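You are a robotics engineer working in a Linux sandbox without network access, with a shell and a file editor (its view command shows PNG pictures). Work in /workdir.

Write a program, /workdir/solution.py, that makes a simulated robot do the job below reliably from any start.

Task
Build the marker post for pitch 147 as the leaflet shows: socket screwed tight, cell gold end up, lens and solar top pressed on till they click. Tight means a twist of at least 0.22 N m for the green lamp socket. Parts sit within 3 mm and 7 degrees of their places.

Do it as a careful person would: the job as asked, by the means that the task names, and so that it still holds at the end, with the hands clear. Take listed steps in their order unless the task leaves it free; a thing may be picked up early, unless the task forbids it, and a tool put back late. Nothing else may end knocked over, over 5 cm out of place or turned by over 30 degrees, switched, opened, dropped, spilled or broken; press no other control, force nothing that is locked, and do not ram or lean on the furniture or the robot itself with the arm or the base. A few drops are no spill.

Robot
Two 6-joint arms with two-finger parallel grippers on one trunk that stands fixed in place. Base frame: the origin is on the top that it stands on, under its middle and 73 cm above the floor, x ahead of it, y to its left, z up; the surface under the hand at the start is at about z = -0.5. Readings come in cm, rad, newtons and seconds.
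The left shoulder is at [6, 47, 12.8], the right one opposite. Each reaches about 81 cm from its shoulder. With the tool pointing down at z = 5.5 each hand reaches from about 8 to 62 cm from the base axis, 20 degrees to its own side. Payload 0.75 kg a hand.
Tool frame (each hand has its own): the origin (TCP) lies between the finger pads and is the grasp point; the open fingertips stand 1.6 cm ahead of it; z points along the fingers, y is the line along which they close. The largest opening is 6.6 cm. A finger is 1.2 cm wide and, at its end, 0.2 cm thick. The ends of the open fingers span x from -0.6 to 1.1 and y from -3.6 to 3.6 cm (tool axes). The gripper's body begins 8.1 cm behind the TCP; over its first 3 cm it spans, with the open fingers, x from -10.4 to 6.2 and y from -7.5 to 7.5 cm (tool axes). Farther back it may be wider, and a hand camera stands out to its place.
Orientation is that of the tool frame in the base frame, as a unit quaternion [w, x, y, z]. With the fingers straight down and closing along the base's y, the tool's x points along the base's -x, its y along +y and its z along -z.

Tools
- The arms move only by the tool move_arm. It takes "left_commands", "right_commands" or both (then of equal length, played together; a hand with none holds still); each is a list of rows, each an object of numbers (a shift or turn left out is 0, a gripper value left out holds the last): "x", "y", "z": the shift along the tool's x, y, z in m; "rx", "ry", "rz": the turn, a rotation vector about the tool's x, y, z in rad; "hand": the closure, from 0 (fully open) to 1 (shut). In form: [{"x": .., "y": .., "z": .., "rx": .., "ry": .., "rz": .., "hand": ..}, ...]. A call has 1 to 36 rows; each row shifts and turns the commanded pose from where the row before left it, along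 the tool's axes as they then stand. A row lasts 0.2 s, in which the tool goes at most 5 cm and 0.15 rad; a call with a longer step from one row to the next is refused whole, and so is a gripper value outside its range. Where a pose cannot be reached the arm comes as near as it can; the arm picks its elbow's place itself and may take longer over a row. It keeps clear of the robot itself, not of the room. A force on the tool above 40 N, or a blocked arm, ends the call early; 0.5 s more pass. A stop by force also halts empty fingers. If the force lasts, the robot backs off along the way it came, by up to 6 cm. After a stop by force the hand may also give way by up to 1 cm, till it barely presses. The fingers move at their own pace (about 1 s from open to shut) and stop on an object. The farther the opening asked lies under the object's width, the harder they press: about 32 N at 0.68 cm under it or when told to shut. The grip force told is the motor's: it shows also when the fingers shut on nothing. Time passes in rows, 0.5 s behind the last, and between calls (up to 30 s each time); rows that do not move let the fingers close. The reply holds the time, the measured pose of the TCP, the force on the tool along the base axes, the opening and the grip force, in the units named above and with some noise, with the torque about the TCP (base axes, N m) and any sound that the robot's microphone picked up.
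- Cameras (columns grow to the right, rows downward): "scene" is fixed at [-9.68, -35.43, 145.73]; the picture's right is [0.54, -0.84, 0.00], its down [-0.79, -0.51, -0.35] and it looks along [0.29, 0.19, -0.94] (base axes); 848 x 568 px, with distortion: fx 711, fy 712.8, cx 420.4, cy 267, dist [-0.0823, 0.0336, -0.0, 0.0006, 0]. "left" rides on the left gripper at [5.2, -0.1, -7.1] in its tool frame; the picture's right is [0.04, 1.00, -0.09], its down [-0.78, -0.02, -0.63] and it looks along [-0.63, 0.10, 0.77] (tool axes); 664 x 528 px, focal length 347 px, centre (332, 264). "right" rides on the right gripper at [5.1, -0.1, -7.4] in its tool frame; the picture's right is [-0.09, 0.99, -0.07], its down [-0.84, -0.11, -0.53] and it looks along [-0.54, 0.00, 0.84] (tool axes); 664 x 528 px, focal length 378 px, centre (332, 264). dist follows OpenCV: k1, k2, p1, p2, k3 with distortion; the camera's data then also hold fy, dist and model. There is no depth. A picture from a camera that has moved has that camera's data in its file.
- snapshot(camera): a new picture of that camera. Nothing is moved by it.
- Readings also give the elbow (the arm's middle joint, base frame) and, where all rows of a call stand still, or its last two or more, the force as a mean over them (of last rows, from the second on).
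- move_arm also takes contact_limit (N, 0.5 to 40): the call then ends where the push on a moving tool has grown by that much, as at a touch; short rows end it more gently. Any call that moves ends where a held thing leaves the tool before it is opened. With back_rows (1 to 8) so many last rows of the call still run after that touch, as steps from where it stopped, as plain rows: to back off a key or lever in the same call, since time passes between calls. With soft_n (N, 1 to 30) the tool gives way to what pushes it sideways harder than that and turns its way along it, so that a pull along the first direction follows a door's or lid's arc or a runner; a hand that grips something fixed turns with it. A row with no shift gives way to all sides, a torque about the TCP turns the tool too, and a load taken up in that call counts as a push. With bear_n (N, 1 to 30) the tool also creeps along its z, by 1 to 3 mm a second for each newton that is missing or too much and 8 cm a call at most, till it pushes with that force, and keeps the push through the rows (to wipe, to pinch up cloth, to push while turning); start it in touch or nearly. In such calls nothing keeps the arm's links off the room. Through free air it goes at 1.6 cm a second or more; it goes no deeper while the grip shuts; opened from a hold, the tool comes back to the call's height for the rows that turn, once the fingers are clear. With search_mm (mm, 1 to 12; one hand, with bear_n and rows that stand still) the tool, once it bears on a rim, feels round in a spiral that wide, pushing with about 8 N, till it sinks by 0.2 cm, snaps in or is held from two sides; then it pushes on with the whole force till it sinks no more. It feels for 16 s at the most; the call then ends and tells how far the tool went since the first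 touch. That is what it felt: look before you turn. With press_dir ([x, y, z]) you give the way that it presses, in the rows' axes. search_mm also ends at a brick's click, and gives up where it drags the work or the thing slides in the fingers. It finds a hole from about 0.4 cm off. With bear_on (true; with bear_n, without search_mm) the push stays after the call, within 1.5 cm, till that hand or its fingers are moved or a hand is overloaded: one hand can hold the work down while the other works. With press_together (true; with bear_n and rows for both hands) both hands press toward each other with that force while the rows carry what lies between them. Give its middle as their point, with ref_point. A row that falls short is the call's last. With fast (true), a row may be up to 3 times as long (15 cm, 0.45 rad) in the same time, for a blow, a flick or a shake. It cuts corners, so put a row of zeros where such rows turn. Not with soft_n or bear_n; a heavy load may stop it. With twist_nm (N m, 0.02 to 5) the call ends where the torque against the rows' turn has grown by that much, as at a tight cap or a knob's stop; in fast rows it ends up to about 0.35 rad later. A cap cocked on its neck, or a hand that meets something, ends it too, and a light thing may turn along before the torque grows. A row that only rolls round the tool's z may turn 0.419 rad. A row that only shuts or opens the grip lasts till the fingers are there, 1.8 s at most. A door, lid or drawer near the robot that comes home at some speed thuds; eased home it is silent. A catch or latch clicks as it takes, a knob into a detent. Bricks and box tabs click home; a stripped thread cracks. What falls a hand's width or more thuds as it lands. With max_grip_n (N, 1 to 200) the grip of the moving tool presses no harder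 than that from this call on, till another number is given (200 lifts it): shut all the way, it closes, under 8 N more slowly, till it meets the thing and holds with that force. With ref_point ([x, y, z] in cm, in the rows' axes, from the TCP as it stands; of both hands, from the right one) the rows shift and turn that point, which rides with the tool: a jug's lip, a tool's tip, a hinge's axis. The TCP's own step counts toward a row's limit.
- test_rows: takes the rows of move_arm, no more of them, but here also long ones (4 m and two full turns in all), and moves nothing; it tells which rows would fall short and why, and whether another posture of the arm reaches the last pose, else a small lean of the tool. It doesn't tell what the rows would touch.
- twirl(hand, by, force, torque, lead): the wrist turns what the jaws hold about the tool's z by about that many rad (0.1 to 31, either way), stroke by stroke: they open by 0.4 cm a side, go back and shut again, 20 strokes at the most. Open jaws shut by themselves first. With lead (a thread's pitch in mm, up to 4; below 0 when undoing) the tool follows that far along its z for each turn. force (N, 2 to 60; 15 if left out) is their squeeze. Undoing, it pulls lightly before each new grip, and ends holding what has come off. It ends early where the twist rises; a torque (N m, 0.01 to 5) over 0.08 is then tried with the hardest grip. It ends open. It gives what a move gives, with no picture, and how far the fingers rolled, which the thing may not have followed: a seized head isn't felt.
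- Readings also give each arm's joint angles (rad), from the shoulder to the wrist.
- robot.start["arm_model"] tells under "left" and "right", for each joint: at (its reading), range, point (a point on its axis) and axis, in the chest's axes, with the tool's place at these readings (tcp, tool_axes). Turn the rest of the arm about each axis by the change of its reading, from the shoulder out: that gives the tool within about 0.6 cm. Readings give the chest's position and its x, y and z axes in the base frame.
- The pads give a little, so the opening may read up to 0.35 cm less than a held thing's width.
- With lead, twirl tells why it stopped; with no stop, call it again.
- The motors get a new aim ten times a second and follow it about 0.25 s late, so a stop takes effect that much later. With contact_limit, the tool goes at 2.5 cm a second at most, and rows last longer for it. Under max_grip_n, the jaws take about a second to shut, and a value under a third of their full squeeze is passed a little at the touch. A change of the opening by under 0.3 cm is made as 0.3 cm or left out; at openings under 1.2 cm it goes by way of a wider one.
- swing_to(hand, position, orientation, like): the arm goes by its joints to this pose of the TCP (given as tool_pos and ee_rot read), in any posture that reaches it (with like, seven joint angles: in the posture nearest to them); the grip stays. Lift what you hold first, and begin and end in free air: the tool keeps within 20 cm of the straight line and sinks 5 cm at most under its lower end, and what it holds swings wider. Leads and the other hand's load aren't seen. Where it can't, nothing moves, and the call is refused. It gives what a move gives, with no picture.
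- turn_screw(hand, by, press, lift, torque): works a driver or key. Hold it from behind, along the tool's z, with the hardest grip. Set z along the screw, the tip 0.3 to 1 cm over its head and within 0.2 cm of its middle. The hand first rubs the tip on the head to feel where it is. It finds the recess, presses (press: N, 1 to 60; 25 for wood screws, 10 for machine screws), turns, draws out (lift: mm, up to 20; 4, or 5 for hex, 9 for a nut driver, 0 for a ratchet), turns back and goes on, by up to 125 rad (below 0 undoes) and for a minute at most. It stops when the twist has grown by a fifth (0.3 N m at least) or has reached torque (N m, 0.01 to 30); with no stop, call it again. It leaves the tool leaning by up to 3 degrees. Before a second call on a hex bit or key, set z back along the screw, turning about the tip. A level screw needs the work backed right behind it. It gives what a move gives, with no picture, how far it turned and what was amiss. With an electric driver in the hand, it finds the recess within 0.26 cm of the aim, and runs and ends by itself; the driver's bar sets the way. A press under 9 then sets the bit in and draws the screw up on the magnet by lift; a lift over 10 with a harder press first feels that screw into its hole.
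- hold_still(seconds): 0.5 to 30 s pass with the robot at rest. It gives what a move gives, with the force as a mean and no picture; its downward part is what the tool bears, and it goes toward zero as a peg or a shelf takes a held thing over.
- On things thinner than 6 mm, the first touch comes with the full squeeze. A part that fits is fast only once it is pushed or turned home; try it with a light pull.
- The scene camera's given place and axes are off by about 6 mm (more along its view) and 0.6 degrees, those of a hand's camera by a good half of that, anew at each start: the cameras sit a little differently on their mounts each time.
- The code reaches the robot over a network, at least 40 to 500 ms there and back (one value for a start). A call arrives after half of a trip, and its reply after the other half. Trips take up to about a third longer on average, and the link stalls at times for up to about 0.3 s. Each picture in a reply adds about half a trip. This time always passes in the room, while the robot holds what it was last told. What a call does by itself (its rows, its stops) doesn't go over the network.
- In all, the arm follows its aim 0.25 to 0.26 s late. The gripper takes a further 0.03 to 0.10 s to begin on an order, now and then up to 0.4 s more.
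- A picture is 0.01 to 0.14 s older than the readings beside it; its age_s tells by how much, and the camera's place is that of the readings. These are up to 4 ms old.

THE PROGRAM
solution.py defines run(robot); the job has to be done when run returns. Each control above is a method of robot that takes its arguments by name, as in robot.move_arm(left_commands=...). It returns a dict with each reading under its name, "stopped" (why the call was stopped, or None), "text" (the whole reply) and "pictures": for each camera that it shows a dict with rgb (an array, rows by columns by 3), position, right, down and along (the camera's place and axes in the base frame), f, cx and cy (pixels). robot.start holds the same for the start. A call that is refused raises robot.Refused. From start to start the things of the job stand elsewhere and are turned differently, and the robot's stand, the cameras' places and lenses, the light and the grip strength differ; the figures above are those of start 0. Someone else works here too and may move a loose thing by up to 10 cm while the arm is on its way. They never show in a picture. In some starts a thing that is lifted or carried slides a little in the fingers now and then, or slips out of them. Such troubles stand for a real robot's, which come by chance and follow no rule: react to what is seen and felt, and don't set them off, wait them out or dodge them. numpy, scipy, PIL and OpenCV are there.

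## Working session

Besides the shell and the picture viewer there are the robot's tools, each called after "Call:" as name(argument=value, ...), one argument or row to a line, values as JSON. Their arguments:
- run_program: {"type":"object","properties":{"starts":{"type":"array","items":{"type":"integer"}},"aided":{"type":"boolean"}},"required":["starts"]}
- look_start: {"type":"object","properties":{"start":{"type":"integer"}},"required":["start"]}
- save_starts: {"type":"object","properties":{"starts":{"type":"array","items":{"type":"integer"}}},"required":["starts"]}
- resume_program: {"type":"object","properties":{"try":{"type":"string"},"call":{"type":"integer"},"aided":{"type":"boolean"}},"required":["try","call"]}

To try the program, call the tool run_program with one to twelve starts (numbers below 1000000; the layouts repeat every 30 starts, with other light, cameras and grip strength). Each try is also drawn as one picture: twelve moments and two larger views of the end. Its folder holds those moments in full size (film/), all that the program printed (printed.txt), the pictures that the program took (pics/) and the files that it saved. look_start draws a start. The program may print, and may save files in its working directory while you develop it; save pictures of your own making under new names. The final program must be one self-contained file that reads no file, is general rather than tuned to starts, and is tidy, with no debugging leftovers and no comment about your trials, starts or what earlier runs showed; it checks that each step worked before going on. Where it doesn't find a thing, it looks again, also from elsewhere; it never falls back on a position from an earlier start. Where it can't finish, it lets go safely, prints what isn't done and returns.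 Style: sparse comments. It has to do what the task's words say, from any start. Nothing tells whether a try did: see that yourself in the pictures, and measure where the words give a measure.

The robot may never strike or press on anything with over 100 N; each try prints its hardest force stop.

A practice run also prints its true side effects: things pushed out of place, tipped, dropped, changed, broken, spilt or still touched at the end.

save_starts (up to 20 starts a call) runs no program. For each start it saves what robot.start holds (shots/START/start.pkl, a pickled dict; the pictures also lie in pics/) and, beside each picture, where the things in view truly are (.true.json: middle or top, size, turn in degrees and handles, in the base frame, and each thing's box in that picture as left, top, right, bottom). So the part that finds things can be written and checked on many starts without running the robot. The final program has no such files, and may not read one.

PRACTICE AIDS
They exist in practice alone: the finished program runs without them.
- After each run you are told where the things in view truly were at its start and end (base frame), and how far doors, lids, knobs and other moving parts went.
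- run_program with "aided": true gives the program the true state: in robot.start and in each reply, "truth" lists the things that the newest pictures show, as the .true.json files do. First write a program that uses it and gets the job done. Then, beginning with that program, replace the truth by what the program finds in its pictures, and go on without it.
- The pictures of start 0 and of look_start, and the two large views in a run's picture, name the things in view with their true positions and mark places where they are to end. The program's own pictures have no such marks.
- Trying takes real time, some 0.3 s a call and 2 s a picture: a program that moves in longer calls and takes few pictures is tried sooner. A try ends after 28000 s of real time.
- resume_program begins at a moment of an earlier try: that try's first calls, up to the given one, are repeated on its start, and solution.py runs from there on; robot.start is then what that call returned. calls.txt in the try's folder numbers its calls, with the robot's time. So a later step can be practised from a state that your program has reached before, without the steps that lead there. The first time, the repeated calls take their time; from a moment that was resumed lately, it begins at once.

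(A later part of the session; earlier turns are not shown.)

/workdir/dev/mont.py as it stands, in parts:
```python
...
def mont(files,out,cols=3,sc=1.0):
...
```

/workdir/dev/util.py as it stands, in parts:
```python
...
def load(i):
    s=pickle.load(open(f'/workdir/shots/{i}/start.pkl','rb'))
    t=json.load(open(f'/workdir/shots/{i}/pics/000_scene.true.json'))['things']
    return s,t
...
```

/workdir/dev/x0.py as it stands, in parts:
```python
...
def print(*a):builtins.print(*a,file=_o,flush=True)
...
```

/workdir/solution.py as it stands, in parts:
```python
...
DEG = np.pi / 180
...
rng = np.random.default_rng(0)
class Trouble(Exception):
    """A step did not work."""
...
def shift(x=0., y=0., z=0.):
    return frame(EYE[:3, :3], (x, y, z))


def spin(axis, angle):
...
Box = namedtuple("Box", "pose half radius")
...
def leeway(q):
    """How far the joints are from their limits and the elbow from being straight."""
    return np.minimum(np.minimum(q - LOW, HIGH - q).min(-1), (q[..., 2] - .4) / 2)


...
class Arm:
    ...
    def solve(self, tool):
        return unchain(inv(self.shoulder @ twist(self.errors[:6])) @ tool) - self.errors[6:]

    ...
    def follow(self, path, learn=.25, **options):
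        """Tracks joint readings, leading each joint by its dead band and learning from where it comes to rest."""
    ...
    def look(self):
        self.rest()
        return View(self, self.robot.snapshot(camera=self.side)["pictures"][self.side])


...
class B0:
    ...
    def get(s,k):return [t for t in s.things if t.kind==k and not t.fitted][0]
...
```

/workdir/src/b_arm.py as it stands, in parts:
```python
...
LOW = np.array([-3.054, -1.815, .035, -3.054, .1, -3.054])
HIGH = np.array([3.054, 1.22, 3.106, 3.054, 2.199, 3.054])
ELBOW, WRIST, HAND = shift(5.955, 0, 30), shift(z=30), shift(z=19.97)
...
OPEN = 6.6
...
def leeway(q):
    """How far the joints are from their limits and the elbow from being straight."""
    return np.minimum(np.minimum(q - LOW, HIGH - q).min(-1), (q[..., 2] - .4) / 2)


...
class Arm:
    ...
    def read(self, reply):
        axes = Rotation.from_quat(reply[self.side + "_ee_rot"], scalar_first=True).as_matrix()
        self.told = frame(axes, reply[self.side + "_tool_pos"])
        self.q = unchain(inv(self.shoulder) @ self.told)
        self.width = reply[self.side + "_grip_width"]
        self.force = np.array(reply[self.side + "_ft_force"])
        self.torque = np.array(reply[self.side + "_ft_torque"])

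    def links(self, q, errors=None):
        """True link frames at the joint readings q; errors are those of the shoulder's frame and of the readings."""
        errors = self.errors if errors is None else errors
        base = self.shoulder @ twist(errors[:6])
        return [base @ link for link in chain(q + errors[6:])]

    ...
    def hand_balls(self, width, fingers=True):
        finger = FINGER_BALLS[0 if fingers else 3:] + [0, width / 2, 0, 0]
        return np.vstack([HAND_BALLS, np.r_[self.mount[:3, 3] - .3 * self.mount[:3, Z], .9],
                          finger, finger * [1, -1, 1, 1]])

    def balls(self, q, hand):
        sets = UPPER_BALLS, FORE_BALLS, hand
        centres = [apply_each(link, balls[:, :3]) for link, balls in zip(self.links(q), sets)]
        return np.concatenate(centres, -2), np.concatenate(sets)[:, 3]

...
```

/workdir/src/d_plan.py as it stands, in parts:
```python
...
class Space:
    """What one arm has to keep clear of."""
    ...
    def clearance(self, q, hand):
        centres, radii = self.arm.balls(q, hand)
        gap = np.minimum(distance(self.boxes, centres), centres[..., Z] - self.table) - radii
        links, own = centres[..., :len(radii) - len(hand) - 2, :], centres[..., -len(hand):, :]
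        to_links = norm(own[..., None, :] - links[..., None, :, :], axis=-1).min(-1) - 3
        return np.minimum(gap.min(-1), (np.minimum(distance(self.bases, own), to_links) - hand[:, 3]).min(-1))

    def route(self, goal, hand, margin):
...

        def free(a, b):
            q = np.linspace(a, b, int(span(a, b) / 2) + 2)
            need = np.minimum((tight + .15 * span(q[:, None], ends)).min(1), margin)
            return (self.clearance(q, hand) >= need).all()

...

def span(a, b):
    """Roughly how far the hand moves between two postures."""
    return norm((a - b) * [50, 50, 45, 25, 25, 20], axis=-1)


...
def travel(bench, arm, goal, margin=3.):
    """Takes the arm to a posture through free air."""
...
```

View /workdir/runs/015_start5/film.png

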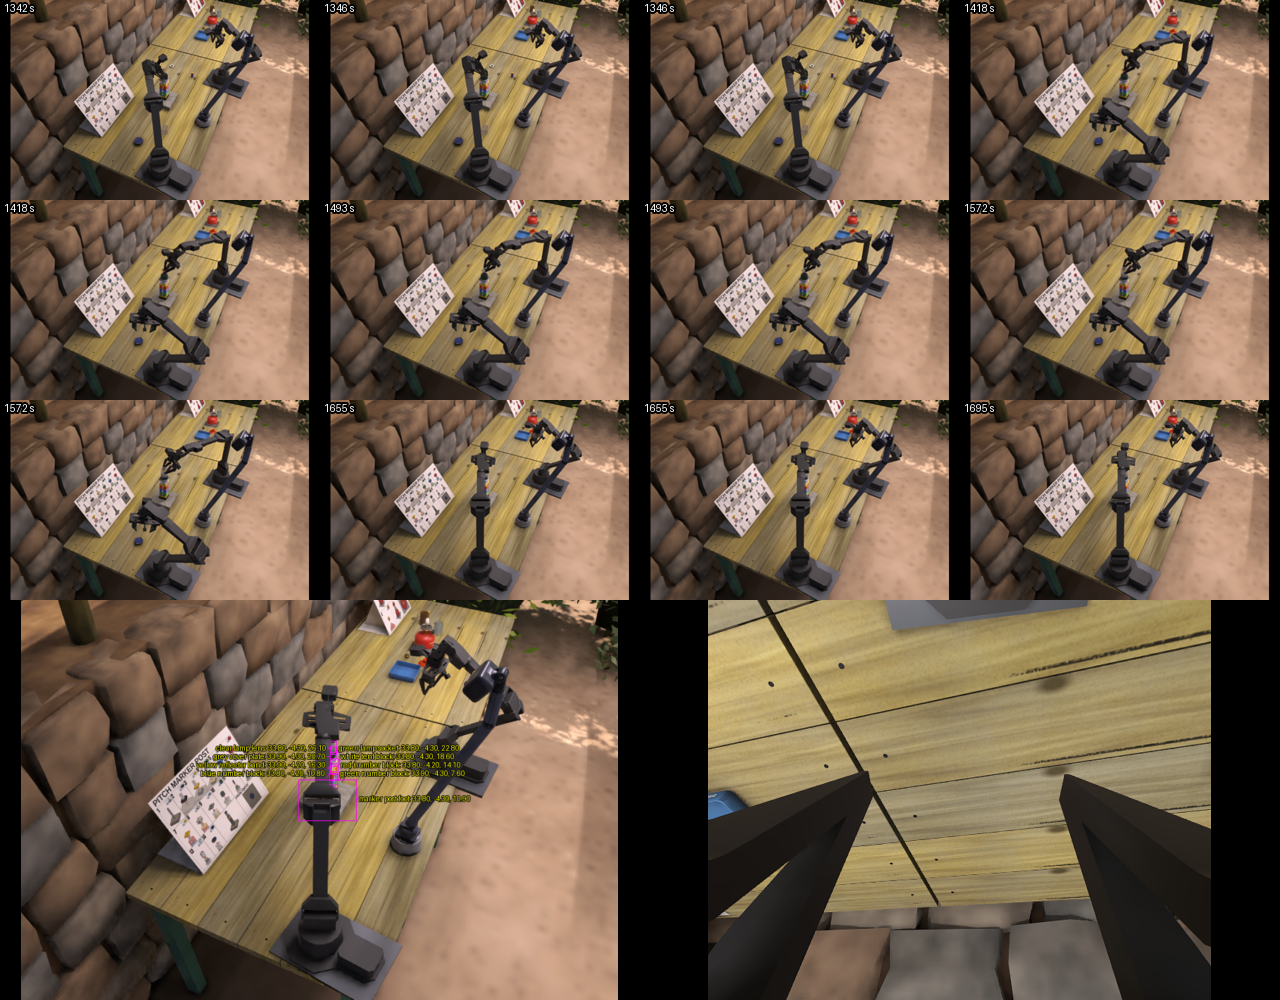

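```bash
cd /workdir && df -h . | tail -1 && du -sh runs && rm -f dev/fing.pkl dev/cp_*.pkl && cat > dev/lib.py <<'EOF'
import glob,pickle,sys,os,time,json
def source(pattern='[a-z]_*.py'):return ''.join(open(f).read() for f in sorted(glob.glob('/workdir/src/'+pattern)))
for _f in sorted(glob.glob('/workdir/src/[a-z]_*.py')):exec(compile(open(_f).read(),_f,'exec'))
from dev.mont import mont
np.set_printoptions(precision=2,suppress=True,linewidth=200)
NAME={'black post plinth':'plinth','yellow reflector band':'band','green number block':'green','blue number block':'blue','red number block':'red','white tent block':'tent','grey cover plate':'cover','purple lamp cell':'cell','white light ring':'ring','green lamp socket':'socket','clear lamp lens':'lens','black solar top':'top','marker post foot':'foot'}
class Fake:
    def __init__(s,start):s.start=start
def start_of(i):
    return pickle.load(open(f'/workdir/shots/{i}/start.pkl','rb')),json.load(open(f'/workdir/shots/{i}/pics/000_scene.true.json'))['things']
EOF
cat dev/mont.py; cat > /tmp/t.py <<'EOF'
from dev.lib import *
for i in range(30):
    s,t=start_of(i);L=[x for x in t if 'leaf' in x['name']];F=[x for x in t if 'foot' in x['name']]
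    print(i,s['left_tool_pos'],s['right_tool_pos'],'foot',F and (F[0]['centre'],F[0]['yaw']),'leaf',L and (L[0]['centre'],L[0]['yaw'],L[0]['size'],round(norm(L[0]['centre'][:2]))))
a=Arm(Fake(s),'left')
for q in [(-.9,1.95,0,1.7,0),(-.9,1.95,.6,1.5,-.9),(-.8,2.1,-.7,1.1,.5),(-1.1,2.35,0,.7,0),(-.3,1.5,0,1.3,0),(-.3,1.55,.6,1.6,1.4),(-.5,2,-.9,.8,-.6),(0,1.25,-.5,1.7,-1.6),(-.4,1.8,1,.9,0.3)]:
    q=np.r_[0,q];T=a.links(q)[2];C=T@a.mount;c,r=a.balls(q,a.hand_balls(OPEN));print(q,'cam',C[:3,3],'look',C[:3,2],'low',(c[10:,2]-r[10:]).min().round(1),'far',(c[:,0]+r).max().round(1))
EOF
python3 /tmp/t.py 2>&1 || PYTHONPATH=/workdir python3 /tmp/t.py
```

```text
/dev/vda        252G  2.5G   79G   4% /
729M	runs
import sys,cv2,numpy as np
def mont(files,out,cols=3,sc=1.0):
    ims=[cv2.imread(f) if isinstance(f,str) else f for f in files]
    h=max(i.shape[0] for i in ims);w=max(i.shape[1] for i in ims)
    rows=(len(ims)+cols-1)//cols
    M=np.zeros((rows*h,cols*w,3),np.uint8)
    for k,i in enumerate(ims):
        M[k//cols*h:k//cols*h+i.shape[0],k%cols*w:k%cols*w+i.shape[1]]=i
    if sc!=1:M=cv2.resize(M,None,fx=sc,fy=sc,interpolation=cv2.INTER_AREA if sc<1 else cv2.INTER_CUBIC)
    cv2.imwrite(out,M)
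if __name__=='__main__':
    mont(sys.argv[4:],sys.argv[1],int(sys.argv[2]),float(sys.argv[3]))
0 [35.99, 21.16, 22.24] [33.84, -9.78, 22.11] foot ([30.9, -8.5, 10.0], -80.0) leaf ([57.8, 26.3, 11.9], -80.0, [39.2, 18.0, 24.8], 64)
1 [32.98, 25.66, 25.41] [28.8, -2.5, 25.77] foot ([32.9, 0.5, 11.4], -67.0) leaf ([53.7, 34.0, 12.0], -77.0, [38.8, 17.8, 24.5], 64)
2 [33.43, 25.12, 25.34] [34.99, -4.27, 21.75] foot ([33.9, 0.8, 10.1], -84.0) leaf ([59.9, 38.4, 13.2], -81.0, [44.7, 20.5, 28.2], 71)
3 [34.6, 6.5, 22.31] [35.93, -21.04, 22.42] foot ([35.0, -2.8, 10.4], -83.0) leaf ([62.1, 23.9, 12.7], -83.0, [41.2, 18.9, 26.0], 67)
4 [35.24, 47.58, 32.74] [39.53, -46.97, 20.32] foot [] leaf ([51.7, 43.6, 11.8], -78.0, [39.8, 18.2, 25.1], 68)
5 [34.31, 7.93, 22.18] [27.02, -22.86, 33.12] foot ([33.8, -4.2, 10.9], -84.0) leaf ([61.2, 26.2, 12.8], -83.0, [42.7, 19.6, 27.0], 67)
6 [34.3, 7.93, 25.19] [29.1, -20.05, 28.63] foot ([25.8, 1.8, 10.3], -76.0) leaf ([49.7, 33.5, 11.9], -76.0, [39.4, 18.1, 24.9], 60)
7 [31.43, 16.06, 25.7] [33.44, -12.98, 23.02] foot ([33.5, -10.4, 10.8], -96.0) leaf ([64.8, 17.2, 11.9], -92.0, [38.9, 17.9, 24.6], 67)
8 [22.54, 47.02, 12.86] [35.35, -9.62, 24.15] foot ([34.3, -5.4, 11.1], -94.0) leaf ([66.2, 11.1, 13.4], -98.0, [43.7, 20.0, 27.6], 67)
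9 [31.31, 16.18, 22.34] [32.18, -14.35, 22.29] foot ([31.2, -1.0, 10.1], -92.0) leaf ([63.0, 24.3, 13.0], -92.0, [42.4, 19.5, 26.8], 68)
10 [33.09, 11.96, 22.51] [33.18, -11.96, 22.54] foot ([22.8, 4.3, 10.7], -90.0) leaf ([51.9, 26.8, 12.4], -88.0, [40.2, 18.4, 25.4], 58)
11 [39.65, 47.08, 28.25] [30.92, -43.63, 28.71] foot ([32.5, -15.7, 11.2], -113.0) leaf []
12 [32.68, 13.18, 22.16] [32.58, -13.44, 22.24] foot ([32.7, 3.7, 10.9], -93.0) leaf ([61.3, 34.8, 13.1], -92.0, [43.9, 20.1, 27.7], 70)
13 [32.32, 14.16, 25.73] [32.96, -12.43, 22.22] foot ([31.2, 7.5, 10.9], -89.0) leaf ([62.3, 37.7, 12.0], -87.0, [40.2, 18.4, 25.4], 73)
14 [33.83, 9.95, 25.37] [35.84, -21.25, 22.04] foot ([34.9, -3.4, 10.8], -81.0) leaf ([60.7, 32.2, 12.5], -85.0, [42.5, 19.5, 26.8], 69)
15 [27.9, 7.14, 26.59] [29.62, -19.23, 29.49] foot ([27.3, 4.3, 11.1], -86.0) leaf []
16 [34.86, 5.08, 22.25] [29.99, -18.68, 25.41] foot ([33.3, -15.6, 11.0], -101.0) leaf ([65.9, 4.2, 13.0], -97.0, [43.0, 19.7, 27.2], 66)
17 [27.78, 7.54, 27.14] [29.51, -19.36, 28.21] foot ([31.8, -0.6, 10.7], -77.0) leaf ([46.4, 42.1, 13.5], -79.0, [43.0, 19.7, 27.2], 63)
18 [34.06, 9.2, 22.65] [32.17, -14.35, 26.99] foot ([18.2, 7.3, 10.9], -91.0) leaf ([48.3, 41.4, 13.0], -86.0, [41.5, 19.0, 26.2], 64)
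19 [33.75, 9.99, 22.02] [27.96, -21.57, 29.33] foot ([26.6, -0.6, 10.1], -96.0) leaf ([59.4, 21.0, 12.2], -99.0, [41.1, 18.8, 25.9], 63)
20 [31.97, 15.0, 27.41] [27.43, -8.7, 26.1] foot ([33.3, 2.3, 11.2], -90.0) leaf ([64.4, 29.1, 13.7], -90.0, [45.3, 20.8, 28.6], 71)
21 [33.87, 9.8, 25.53] [36.6, -19.89, 22.45] foot ([34.8, 1.5, 10.7], -89.0) leaf ([64.6, 26.5, 13.1], -90.0, [42.7, 19.6, 26.9], 70)
22 [34.23, 8.1, 21.99] [33.52, -24.83, 22.23] foot ([32.1, 11.3, 10.7], -93.0) leaf ([57.8, 37.0, 12.0], -91.0, [40.3, 18.5, 25.5], 69)
23 [39.62, 46.93, 26.65] [39.1, -44.47, 27.13] foot [] leaf []
24 [34.8, 23.11, 24.85] [34.56, -7.06, 21.92] foot ([35.3, -0.1, 10.9], -82.0) leaf ([61.0, 21.6, 11.8], -83.0, [40.5, 18.6, 25.6], 65)
25 [27.49, 8.61, 27.22] [36.36, -20.31, 22.52] foot ([32.0, 0.7, 11.4], -89.0) leaf ([61.5, 26.6, 12.2], -87.0, [40.3, 18.5, 25.5], 67)
26 [34.59, 6.65, 22.55] [31.01, -16.74, 22.65] foot ([35.3, -5.4, 10.7], -98.0) leaf ([67.1, 24.2, 13.2], -92.0, [42.4, 19.4, 26.8], 71)
27 [30.27, 18.29, 29.91] [27.88, -7.44, 26.58] foot ([23.3, -8.6, 10.6], -79.0) leaf ([49.8, 25.7, 13.3], -81.0, [42.2, 19.4, 26.7], 56)
28 [40.47, 37.43, 25.59] [28.9, -1.08, 22.31] foot ([34.6, 4.4, 10.9], -85.0) leaf ([52.0, 41.8, 13.3], -93.0, [43.7, 20.0, 27.6], 67)
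29 [30.02, 43.18, 33.75] [39.55, -46.89, 20.31] foot [] leaf []
[ 0.   -0.9   1.95  0.    1.7   0.  ] cam [12.98 46.72 37.1 ] look [ 0.85  0.07 -0.52] low 30.9 far 26.0
[ 0.   -0.9   1.95  0.6   1.5  -0.9 ] cam [17.28 51.39 38.78] look [ 0.49  0.86 -0.14] low 35.6 far 25.7
[ 0.  -0.8  2.1 -0.7  1.1  0.5] cam [22.83 39.71 35.32] look [ 0.88 -0.47  0.01] low 33.0 far 32.7
[ 0.   -1.1   2.35  0.    0.7   0.  ] cam [20.97 46.72 32.  ] look [0.97 0.07 0.24] low 31.0 far 30.4
[ 0.  -0.3  1.5  0.   1.3  0. ] cam [34.97 46.72 40.77] look [ 0.95  0.07 -0.3 ] low 36.5 far 45.3
[ 0.   -0.3   1.55  0.6   1.6   1.4 ] cam [32.53 58.15 44.35] look [ 0.45 -0.01 -0.89] low 34.3 far 41.7
[ 0.  -0.5  2.  -0.9  0.8 -0.6] cam [33.68 35.82 39.36] look [ 0.91  0.03 -0.41] low 31.6 far 43.6
[ 0.    0.    1.25 -0.5   1.7  -1.6 ] cam [42.14 36.65 43.03] look [ 0.12  0.13 -0.98] low 32.9 far 50.3
[ 0.  -0.4  1.8  1.   0.9  0.3] cam [35.01 58.64 42.57] look [ 0.98  0.17 -0.07] low 36.5 far 44.4
```

```bash
cd /workdir && cat >> src/d_plan.py <<'EOF'
def viewpoints(bench, arm, target, away, slope, bearing=(-180, 180)):
    """Free postures from which the camera sees the target; away, slope and bearing are ranges for the line of sight."""
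    n = 1500
    cameras = (shift(*target) @ spin(Z, rng.uniform(*bearing, n) * DEG) @ spin(Y, (90 + rng.uniform(*slope, n)) * DEG)
               @ spin(Z, rng.uniform(-np.pi, np.pi, n)))
    cameras[:, :3, 3] -= cameras[:, :3, Z] * rng.uniform(*away, (n, 1))
    q = arm.solve(cameras @ spin(X, -.22) @ inv(arm.mount))
    q = q[(leeway(q) > .12) & (abs(q[:, 0]) < 2.3) & (abs(q[:, 3]) < 1.7)]
    return q[Space(bench, arm).clearance(q, arm.hand_balls(OPEN)) > 3]


def park(bench, arm):
    if span(arm.q, np.r_[PARK, arm.q[5]]) > 3:
        travel(bench, arm, np.r_[PARK, arm.q[5]])


EOF
sed -i 's/^MAST = /PARK = np.array([0, -.9, 1.95, 0, 1.8])\nMAST = /' src/d_plan.py
cat > dev/spy.py <<'EOF'
import pickle,time,builtins
_o=open('out.txt','w')
def print(*a):builtins.print(*a,file=_o,flush=True)
np.set_printoptions(precision=2,suppress=True,linewidth=220)
NAME={'black post plinth':'plinth','yellow reflector band':'band','green number block':'green','blue number block':'blue','red number block':'red','white tent block':'tent','grey cover plate':'cover','purple lamp cell':'cell','white light ring':'ring','green lamp socket':'socket','clear lamp lens':'lens','black solar top':'top','marker post foot':'foot'}
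class Spy:
    def __init__(s,r):s.r=r;s.start=r.start;s.Refused=r.Refused;s.n=0;s.log=[('start',{},{a:b for a,b in r.start.items() if a!='pictures'})];s.truth=r.start.get('truth')
    def __getattr__(s,k):
        def f(**a):
            s.n+=1;r=getattr(s.r,k)(**a)
            s.log.append((k,a,{x:y for x,y in r.items() if x!='pictures'}))
            if k=='snapshot':s.truth=r.get('truth')
            for l in r['text'].split('\n'):
                if k not in('snapshot',) and not l.startswith(('t:','left_','right_','chest','left joints','right joints')):print('   >>',s.n,k,l[:300])
            return r
        return f
EOF
cat > dev/s1.py <<'EOF'
class B1:
    def __init__(s,robot):
        s.arms=[Arm(robot,h) for h in('left','right')];s.things=[];s.table=0
        s.fixtures=[Box(spin(Z,a)@shift(x=105),(50,200,200),0) for a in(-.35,.35)]+[Box(shift(45,0,0),(35,25,25),0),Box(shift(65,0,0),(30,100,28),0)]
def run(robot):
    robot=Spy(robot);b=B1(robot);D=[];t0=time.process_time()
    for a in b.arms:a.errors[2]=.5;a.follow(a.q-np.outer(np.linspace(0,.3,10),np.eye(6)[1]))
    for a in b.arms:park(b,a)
    sc=robot.snapshot(camera='scene')
    for a in b.arms:
        for x,y in [(28,58),(45,55),(55,42),(35,42),(45,28),(25,28),(5,24),(15,14),(5,10),(33,12),(55,14),(50,0),(35,-3),(20,-3),(20,-18),(42,-18)]:
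            q=viewpoints(b,a,(x,y*a.outward,0),(36,58),(40,90));print(a.side,x,y,len(q))
            if len(q):
                try:travel(b,a,q[0])
                except Trouble as e:print(e)
                v=a.look();D.append((a.side,a.q,v.rgb,v.f,v.centre,robot.truth))
        park(b,a)
    print(time.process_time()-t0,robot.n)
    pickle.dump((robot.start,sc,D),open('survey.pkl','wb'))
EOF
cat src/[a-d]_*.py dev/spy.py dev/s1.py > solution.py
```

```text
(no output)
```

Call:
run_program(
  starts=[17,18],
  aided=true,
)

```text
start 17: the program crashed; ended at 179 s after 77 calls; force stops 0; side effects: none; picture: runs/016_start17/film.png
truly, at the start (base frame, cm): black post plinth middle [31.7, 23.8, 0.8], turned 0.0 degrees; yellow reflector band middle [53.6, -8.4, 0.5], turned 117.0 degrees; red number block middle [15.0, -3.0, 1.5], turned 89.0 degrees; blue number block middle [37.9, -19.0, 1.5], turned -169.0 degrees; green number block middle [6.7, 14.1, 1.5], turned -3.0 degrees; yellow reflector band middle [16.5, 11.3, 0.5], turned 165.0 degrees; white tent block middle [46.3, 14.8, 1.5], turned -149.0 degrees; grey cover plate middle [22.5, 25.1, 0.4], turned -21.0 degrees; purple lamp cell middle [48.5, -11.3, 2.3], turned -139.0 degrees; white light ring middle [25.1, -20.9, 0.7], turned 84.0 degrees; green lamp socket middle [56.6, -31.4, 1.4], turned 143.0 degrees; clear lamp lens middle [26.3, -27.6, 2.4], turned 12.0 degrees; black solar top middle [34.7, -25.9, 0.8], turned -86.0 degrees; marker post foot middle [31.8, -0.6, 10.7], turned -77.0 degrees; leaflet middle [46.4, 42.1, 13.5], turned -79.0 degrees
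truly, at the end (base frame, cm): black post plinth middle [31.7, 23.8, 0.8], turned 0.0 degrees; yellow reflector band middle [53.6, -8.4, 0.5], turned 117.0 degrees; red number block middle [15.0, -3.0, 1.5], turned 89.0 degrees; blue number block middle [37.9, -19.0, 1.5], turned -169.0 degrees; green number block middle [6.7, 14.1, 1.5], turned -3.0 degrees; yellow reflector band middle [16.5, 11.3, 0.5], turned 165.0 degrees; white tent block middle [46.3, 14.8, 1.5], turned -149.0 degrees; grey cover plate middle [22.5, 25.1, 0.4], turned -21.0 degrees; purple lamp cell middle [48.5, -11.3, 2.3], turned -139.0 degrees; white light ring middle [25.1, -20.9, 0.7], turned 84.0 degrees; green lamp socket middle [56.6, -31.4, 1.4], turned 143.0 degrees; clear lamp lens middle [26.3, -27.6, 2.4], turned 12.0 degrees; black solar top middle [34.7, -25.9, 0.8], turned -86.0 degrees; leaflet middle [46.4, 42.1, 13.5], turned -79.0 degrees
Traceback (most recent call last):
  File "solution.py", line 714, in run
    park(b,a)
    ~~~~^^^^^
  File "solution.py", line 679, in park
    travel(bench, arm, np.r_[PARK, arm.q[5]])
    ~~~~~~^^^^^^^^^^^^^^^^^^^^^^^^^^^^^^^^^^^
  File "solution.py", line 653, in travel
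    way = Space(bench, arm).route(goal, hand, margin + 2 * attempt)
  File "solution.py", line 632, in route
    raise Trouble(f"no free way for the {self.arm.side} arm")
<run_path>.Trouble: no free way for the left arm

start 18: the program ran to its end; ended at 378 s after 124 calls; force stops 0; side effects: none; picture: runs/016_start18/film.png
truly, at the start (base frame, cm): black post plinth middle [26.4, 39.8, 0.7], turned 126.0 degrees; yellow reflector band middle [34.8, -17.2, 0.4], turned -140.0 degrees; green number block middle [32.9, 24.3, 1.4], turned 84.0 degrees; blue number block middle [45.0, -28.3, 1.4], turned -164.0 degrees; red number block middle [17.8, -16.0, 1.4], turned -22.0 degrees; yellow reflector band middle [31.6, -8.2, 0.4], turned -179.0 degrees; white tent block middle [24.5, -24.8, 1.4], turned 46.0 degrees; grey cover plate middle [-7.5, 34.1, 0.3], turned 13.0 degrees; purple lamp cell middle [34.2, -2.6, 2.2], turned -93.0 degrees; white light ring middle [16.7, -32.0, 0.6], turned 156.0 degrees; green lamp socket middle [30.5, 12.6, 1.3], turned 31.0 degrees; clear lamp lens middle [20.0, 26.1, 2.3], turned 130.0 degrees; black solar top middle [9.6, 25.1, 0.7], turned -130.0 degrees; marker post foot middle [18.2, 7.3, 10.9], turned -91.0 degrees; leaflet middle [48.3, 41.4, 13.0], turned -86.0 degrees
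truly, at the end (base frame, cm): black post plinth middle [26.4, 39.8, 0.7], turned 126.0 degrees; yellow reflector band middle [34.8, -17.2, 0.4], turned -140.0 degrees; green number block middle [32.9, 24.3, 1.4], turned 84.0 degrees; blue number block middle [45.0, -28.3, 1.4], turned -164.0 degrees; red number block middle [17.8, -16.0, 1.4], turned -22.0 degrees; yellow reflector band middle [31.6, -8.2, 0.4], turned -179.0 degrees; white tent block middle [24.5, -24.8, 1.4], turned 46.0 degrees; grey cover plate middle [-7.5, 34.1, 0.3], turned 13.0 degrees; purple lamp cell middle [34.2, -2.6, 2.2], turned -93.0 degrees; white light ring middle [16.7, -32.0, 0.6], turned 156.0 degrees; green lamp socket middle [30.5, 12.6, 1.3], turned 31.0 degrees; clear lamp lens middle [20.0, 26.1, 2.3], turned 130.0 degrees; black solar top middle [9.6, 25.1, 0.7], turned -130.0 degrees; leaflet middle [48.3, 41.4, 13.0], turned -86.0 degrees
```

```bash
cd /workdir && cat runs/016_start18/out.txt | tr '\n' ';'; tail -5 runs/016_start17/out.txt; export PYTHONPATH=/workdir; python3 -c "
from dev.lib import *
s,sc,D=pickle.load(open('runs/016_start18/survey.pkl','rb'))
mont([d[2][...,::-1] for d in D],'/tmp/m.png',6,.4)
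for d in D:print(d[1])
"
```

```text
left 28 58 174;left 45 55 94;left 55 42 37;left 35 42 164;left 45 28 127;left 25 28 224;left 5 24 194;left 15 14 245;left 5 10 244;left 33 12 205;left 55 14 50;left 50 0 46;left 35 -3 87;left 20 -3 142;left 20 -18 52;left 42 -18 22;right 28 58 196;right 45 55 108;right 55 42 54;right 35 42 177;right 45 28 136;right 25 28 201;right 5 24 175;right 15 14 248;right 5 10 225;right 33 12 199;right 55 14 48;right 50 0 47;right 35 -3 84;right 20 -3 139;right 20 -18 60;right 42 -18 30;1.326041418 124;   >> 72 move_arm left hand out of reach, approached as far as the arm can: row 7 (row 7: joint 1, 5 at its end (1 is at the shoulder); short by 0.4 cm and 0.017 rad)
   >> 73 move_arm left hand out of reach, approached as far as the arm can: row 7 (row 7: joint 1, 5 at its end (1 is at the shoulder); short by 0.4 cm and 0.017 rad)
no free way for the left arm
   >> 76 move_arm left hand out of reach, approached as far as the arm can: row 2 (row 2: joint 1, 5 at its end (1 is at the shoulder); short by 0.4 cm and 0.035 rad)
   >> 77 move_arm left hand out of reach, approached as far as the arm can: row 2 (row 2: joint 1, 5 at its end (1 is at the shoulder); short by 0.5 cm and 0.035 rad)Traceback (most recent call last):
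  File "<string>", line 2, in <module>
    from dev.lib import *
  File "/workdir/dev/lib.py", line 3, in <module>
    for _f in sorted(glob.glob('/workdir/src/[a-z]_*.py')):exec(compile(open(_f).read(),_f,'exec'))
                                                           ~~~~^^^^^^^^^^^^^^^^^^^^^^^^^^^^^^^^^^^^
  File "/workdir/src/a_geom.py", line 6, in <module>
    import cv2
ModuleNotFoundError: No module named 'cv2'
```

View /tmp/m.png

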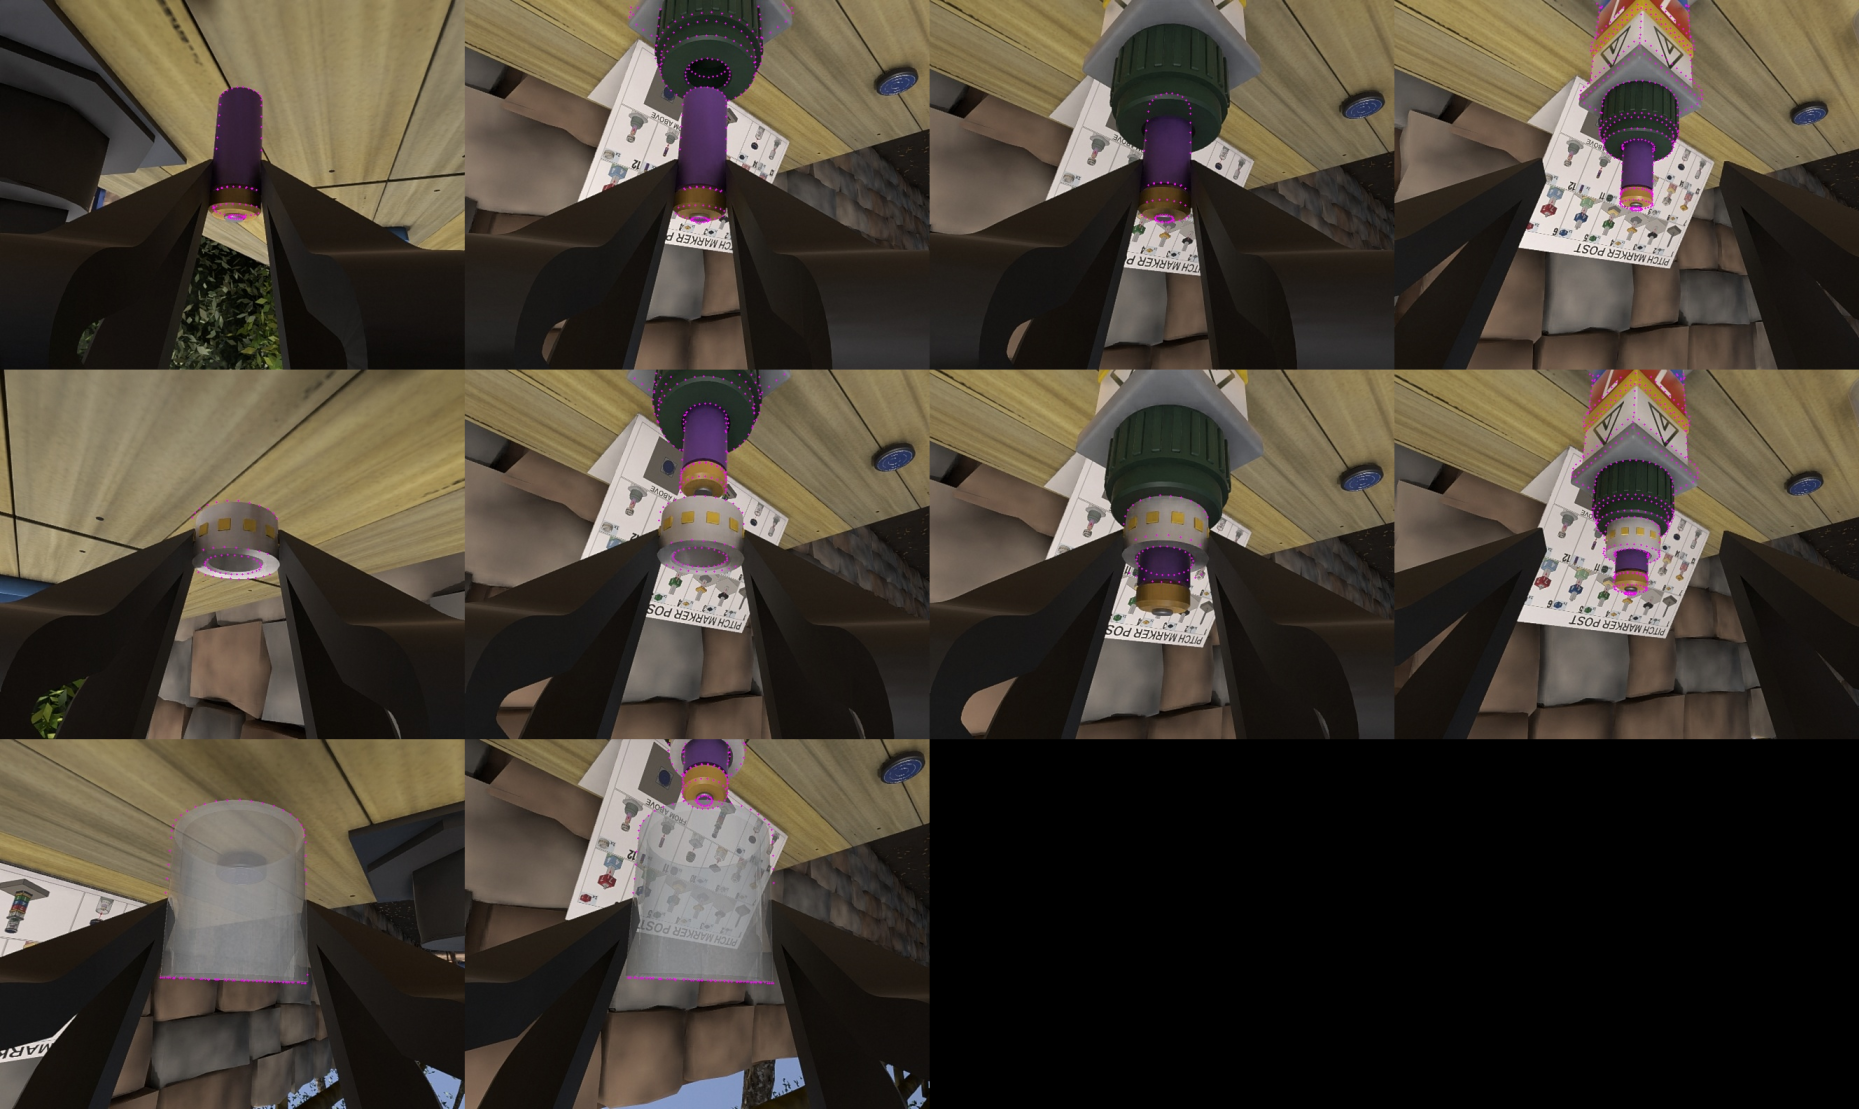

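```bash
cd /workdir && echo $PYTHONPATH; cat > py <<'EOF'
#!/bin/sh
PYTHONPATH=$PYTHONPATH:/workdir exec python3 "$@"
EOF
chmod +x py; python3 - <<'EOF'
import re
p='src/b_arm.py';s=open(p).read()
s=s.replace('''    """How far the joints are from their limits and the elbow from being straight."""
    return np.minimum(np.minimum(q - LOW, HIGH - q).min(-1), (q[..., 2] - .4) / 2)
''','''    """How far the joints are from their limits, the elbow from being straight and the wrist from the waist's axis."""
    pitch, bend = q[..., 1], q[..., 2]
    wrist = ELBOW[Z, 3] * np.sin(pitch) + ELBOW[X, 3] * np.cos(pitch) + WRIST[Z, 3] * np.sin(pitch + bend)
    return np.minimum(np.minimum(q - LOW, HIGH - q).min(-1), np.minimum((bend - .4) / 2, (wrist - 3) / 25))
''')
open(p,'w').write(s)
p='src/d_plan.py';s=open(p).read()
s=s.replace("PARK = np.array([0, -.9, 1.95, 0, 1.8])","PARK = np.array([0, -.75, 1.75, 0, 1.85])")
a=s.index("        def free(a, b):");b=s.index("def span(")
s=s[:a]+'''        def advance(a, b):
            """The last free posture on the way from a to b."""
            q = np.linspace(a, b, int(span(a, b) / 2) + 2)
            need = np.minimum((tight + .15 * span(q[:, None], ends)).min(1), margin)
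            free = (self.clearance(q, hand) >= need) & (leeway(q) > min(leeway(ends).min() - .01, .05))
            return b if free.all() else q[max(free.argmin() - 2, 0)]

        trees = [[[ends[0]]], [[ends[1]]]]
        for attempt in range(1200):
            spread = min(attempt * .02, .8) * np.array([.5, .7, .7, 1, 1, 1])
            via = ends[0] + rng.uniform() * (ends[1] - ends[0]) + rng.normal(0, spread)
            joined = 0
            for tree in trees:
                branch = tree[span(np.array([way[-1] for way in tree]), via).argmin()]
                reached = advance(branch[-1], via)
                joined += reached is via
                if reached is via or span(reached, branch[-1]) > 4:
                    tree.append(branch + [reached])
            if joined == 2:
                way, i = trees[0][-1] + trees[1][-1][-2::-1], 0
                while i < len(way) - 2:
                    j = next(j for j in range(len(way) - 1, i, -1) if j == i + 1 or advance(way[i], way[j]) is way[j])
                    del way[i + 1:j]
                    i += 1
                return way
        raise Trouble(f"no free way for the {self.arm.side} arm")


'''+s[b:]
open(p,'w').write(s)
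EOF
cat src/[a-d]_*.py dev/spy.py dev/s1.py > solution.py
./py -c "
from dev.lib import *
s,sc,D=pickle.load(open('runs/016_start18/survey.pkl','rb'))
mont([d[2][...,::-1] for d in D],'/tmp/m.png',6,.4)
"
```

```text
(no output)
```

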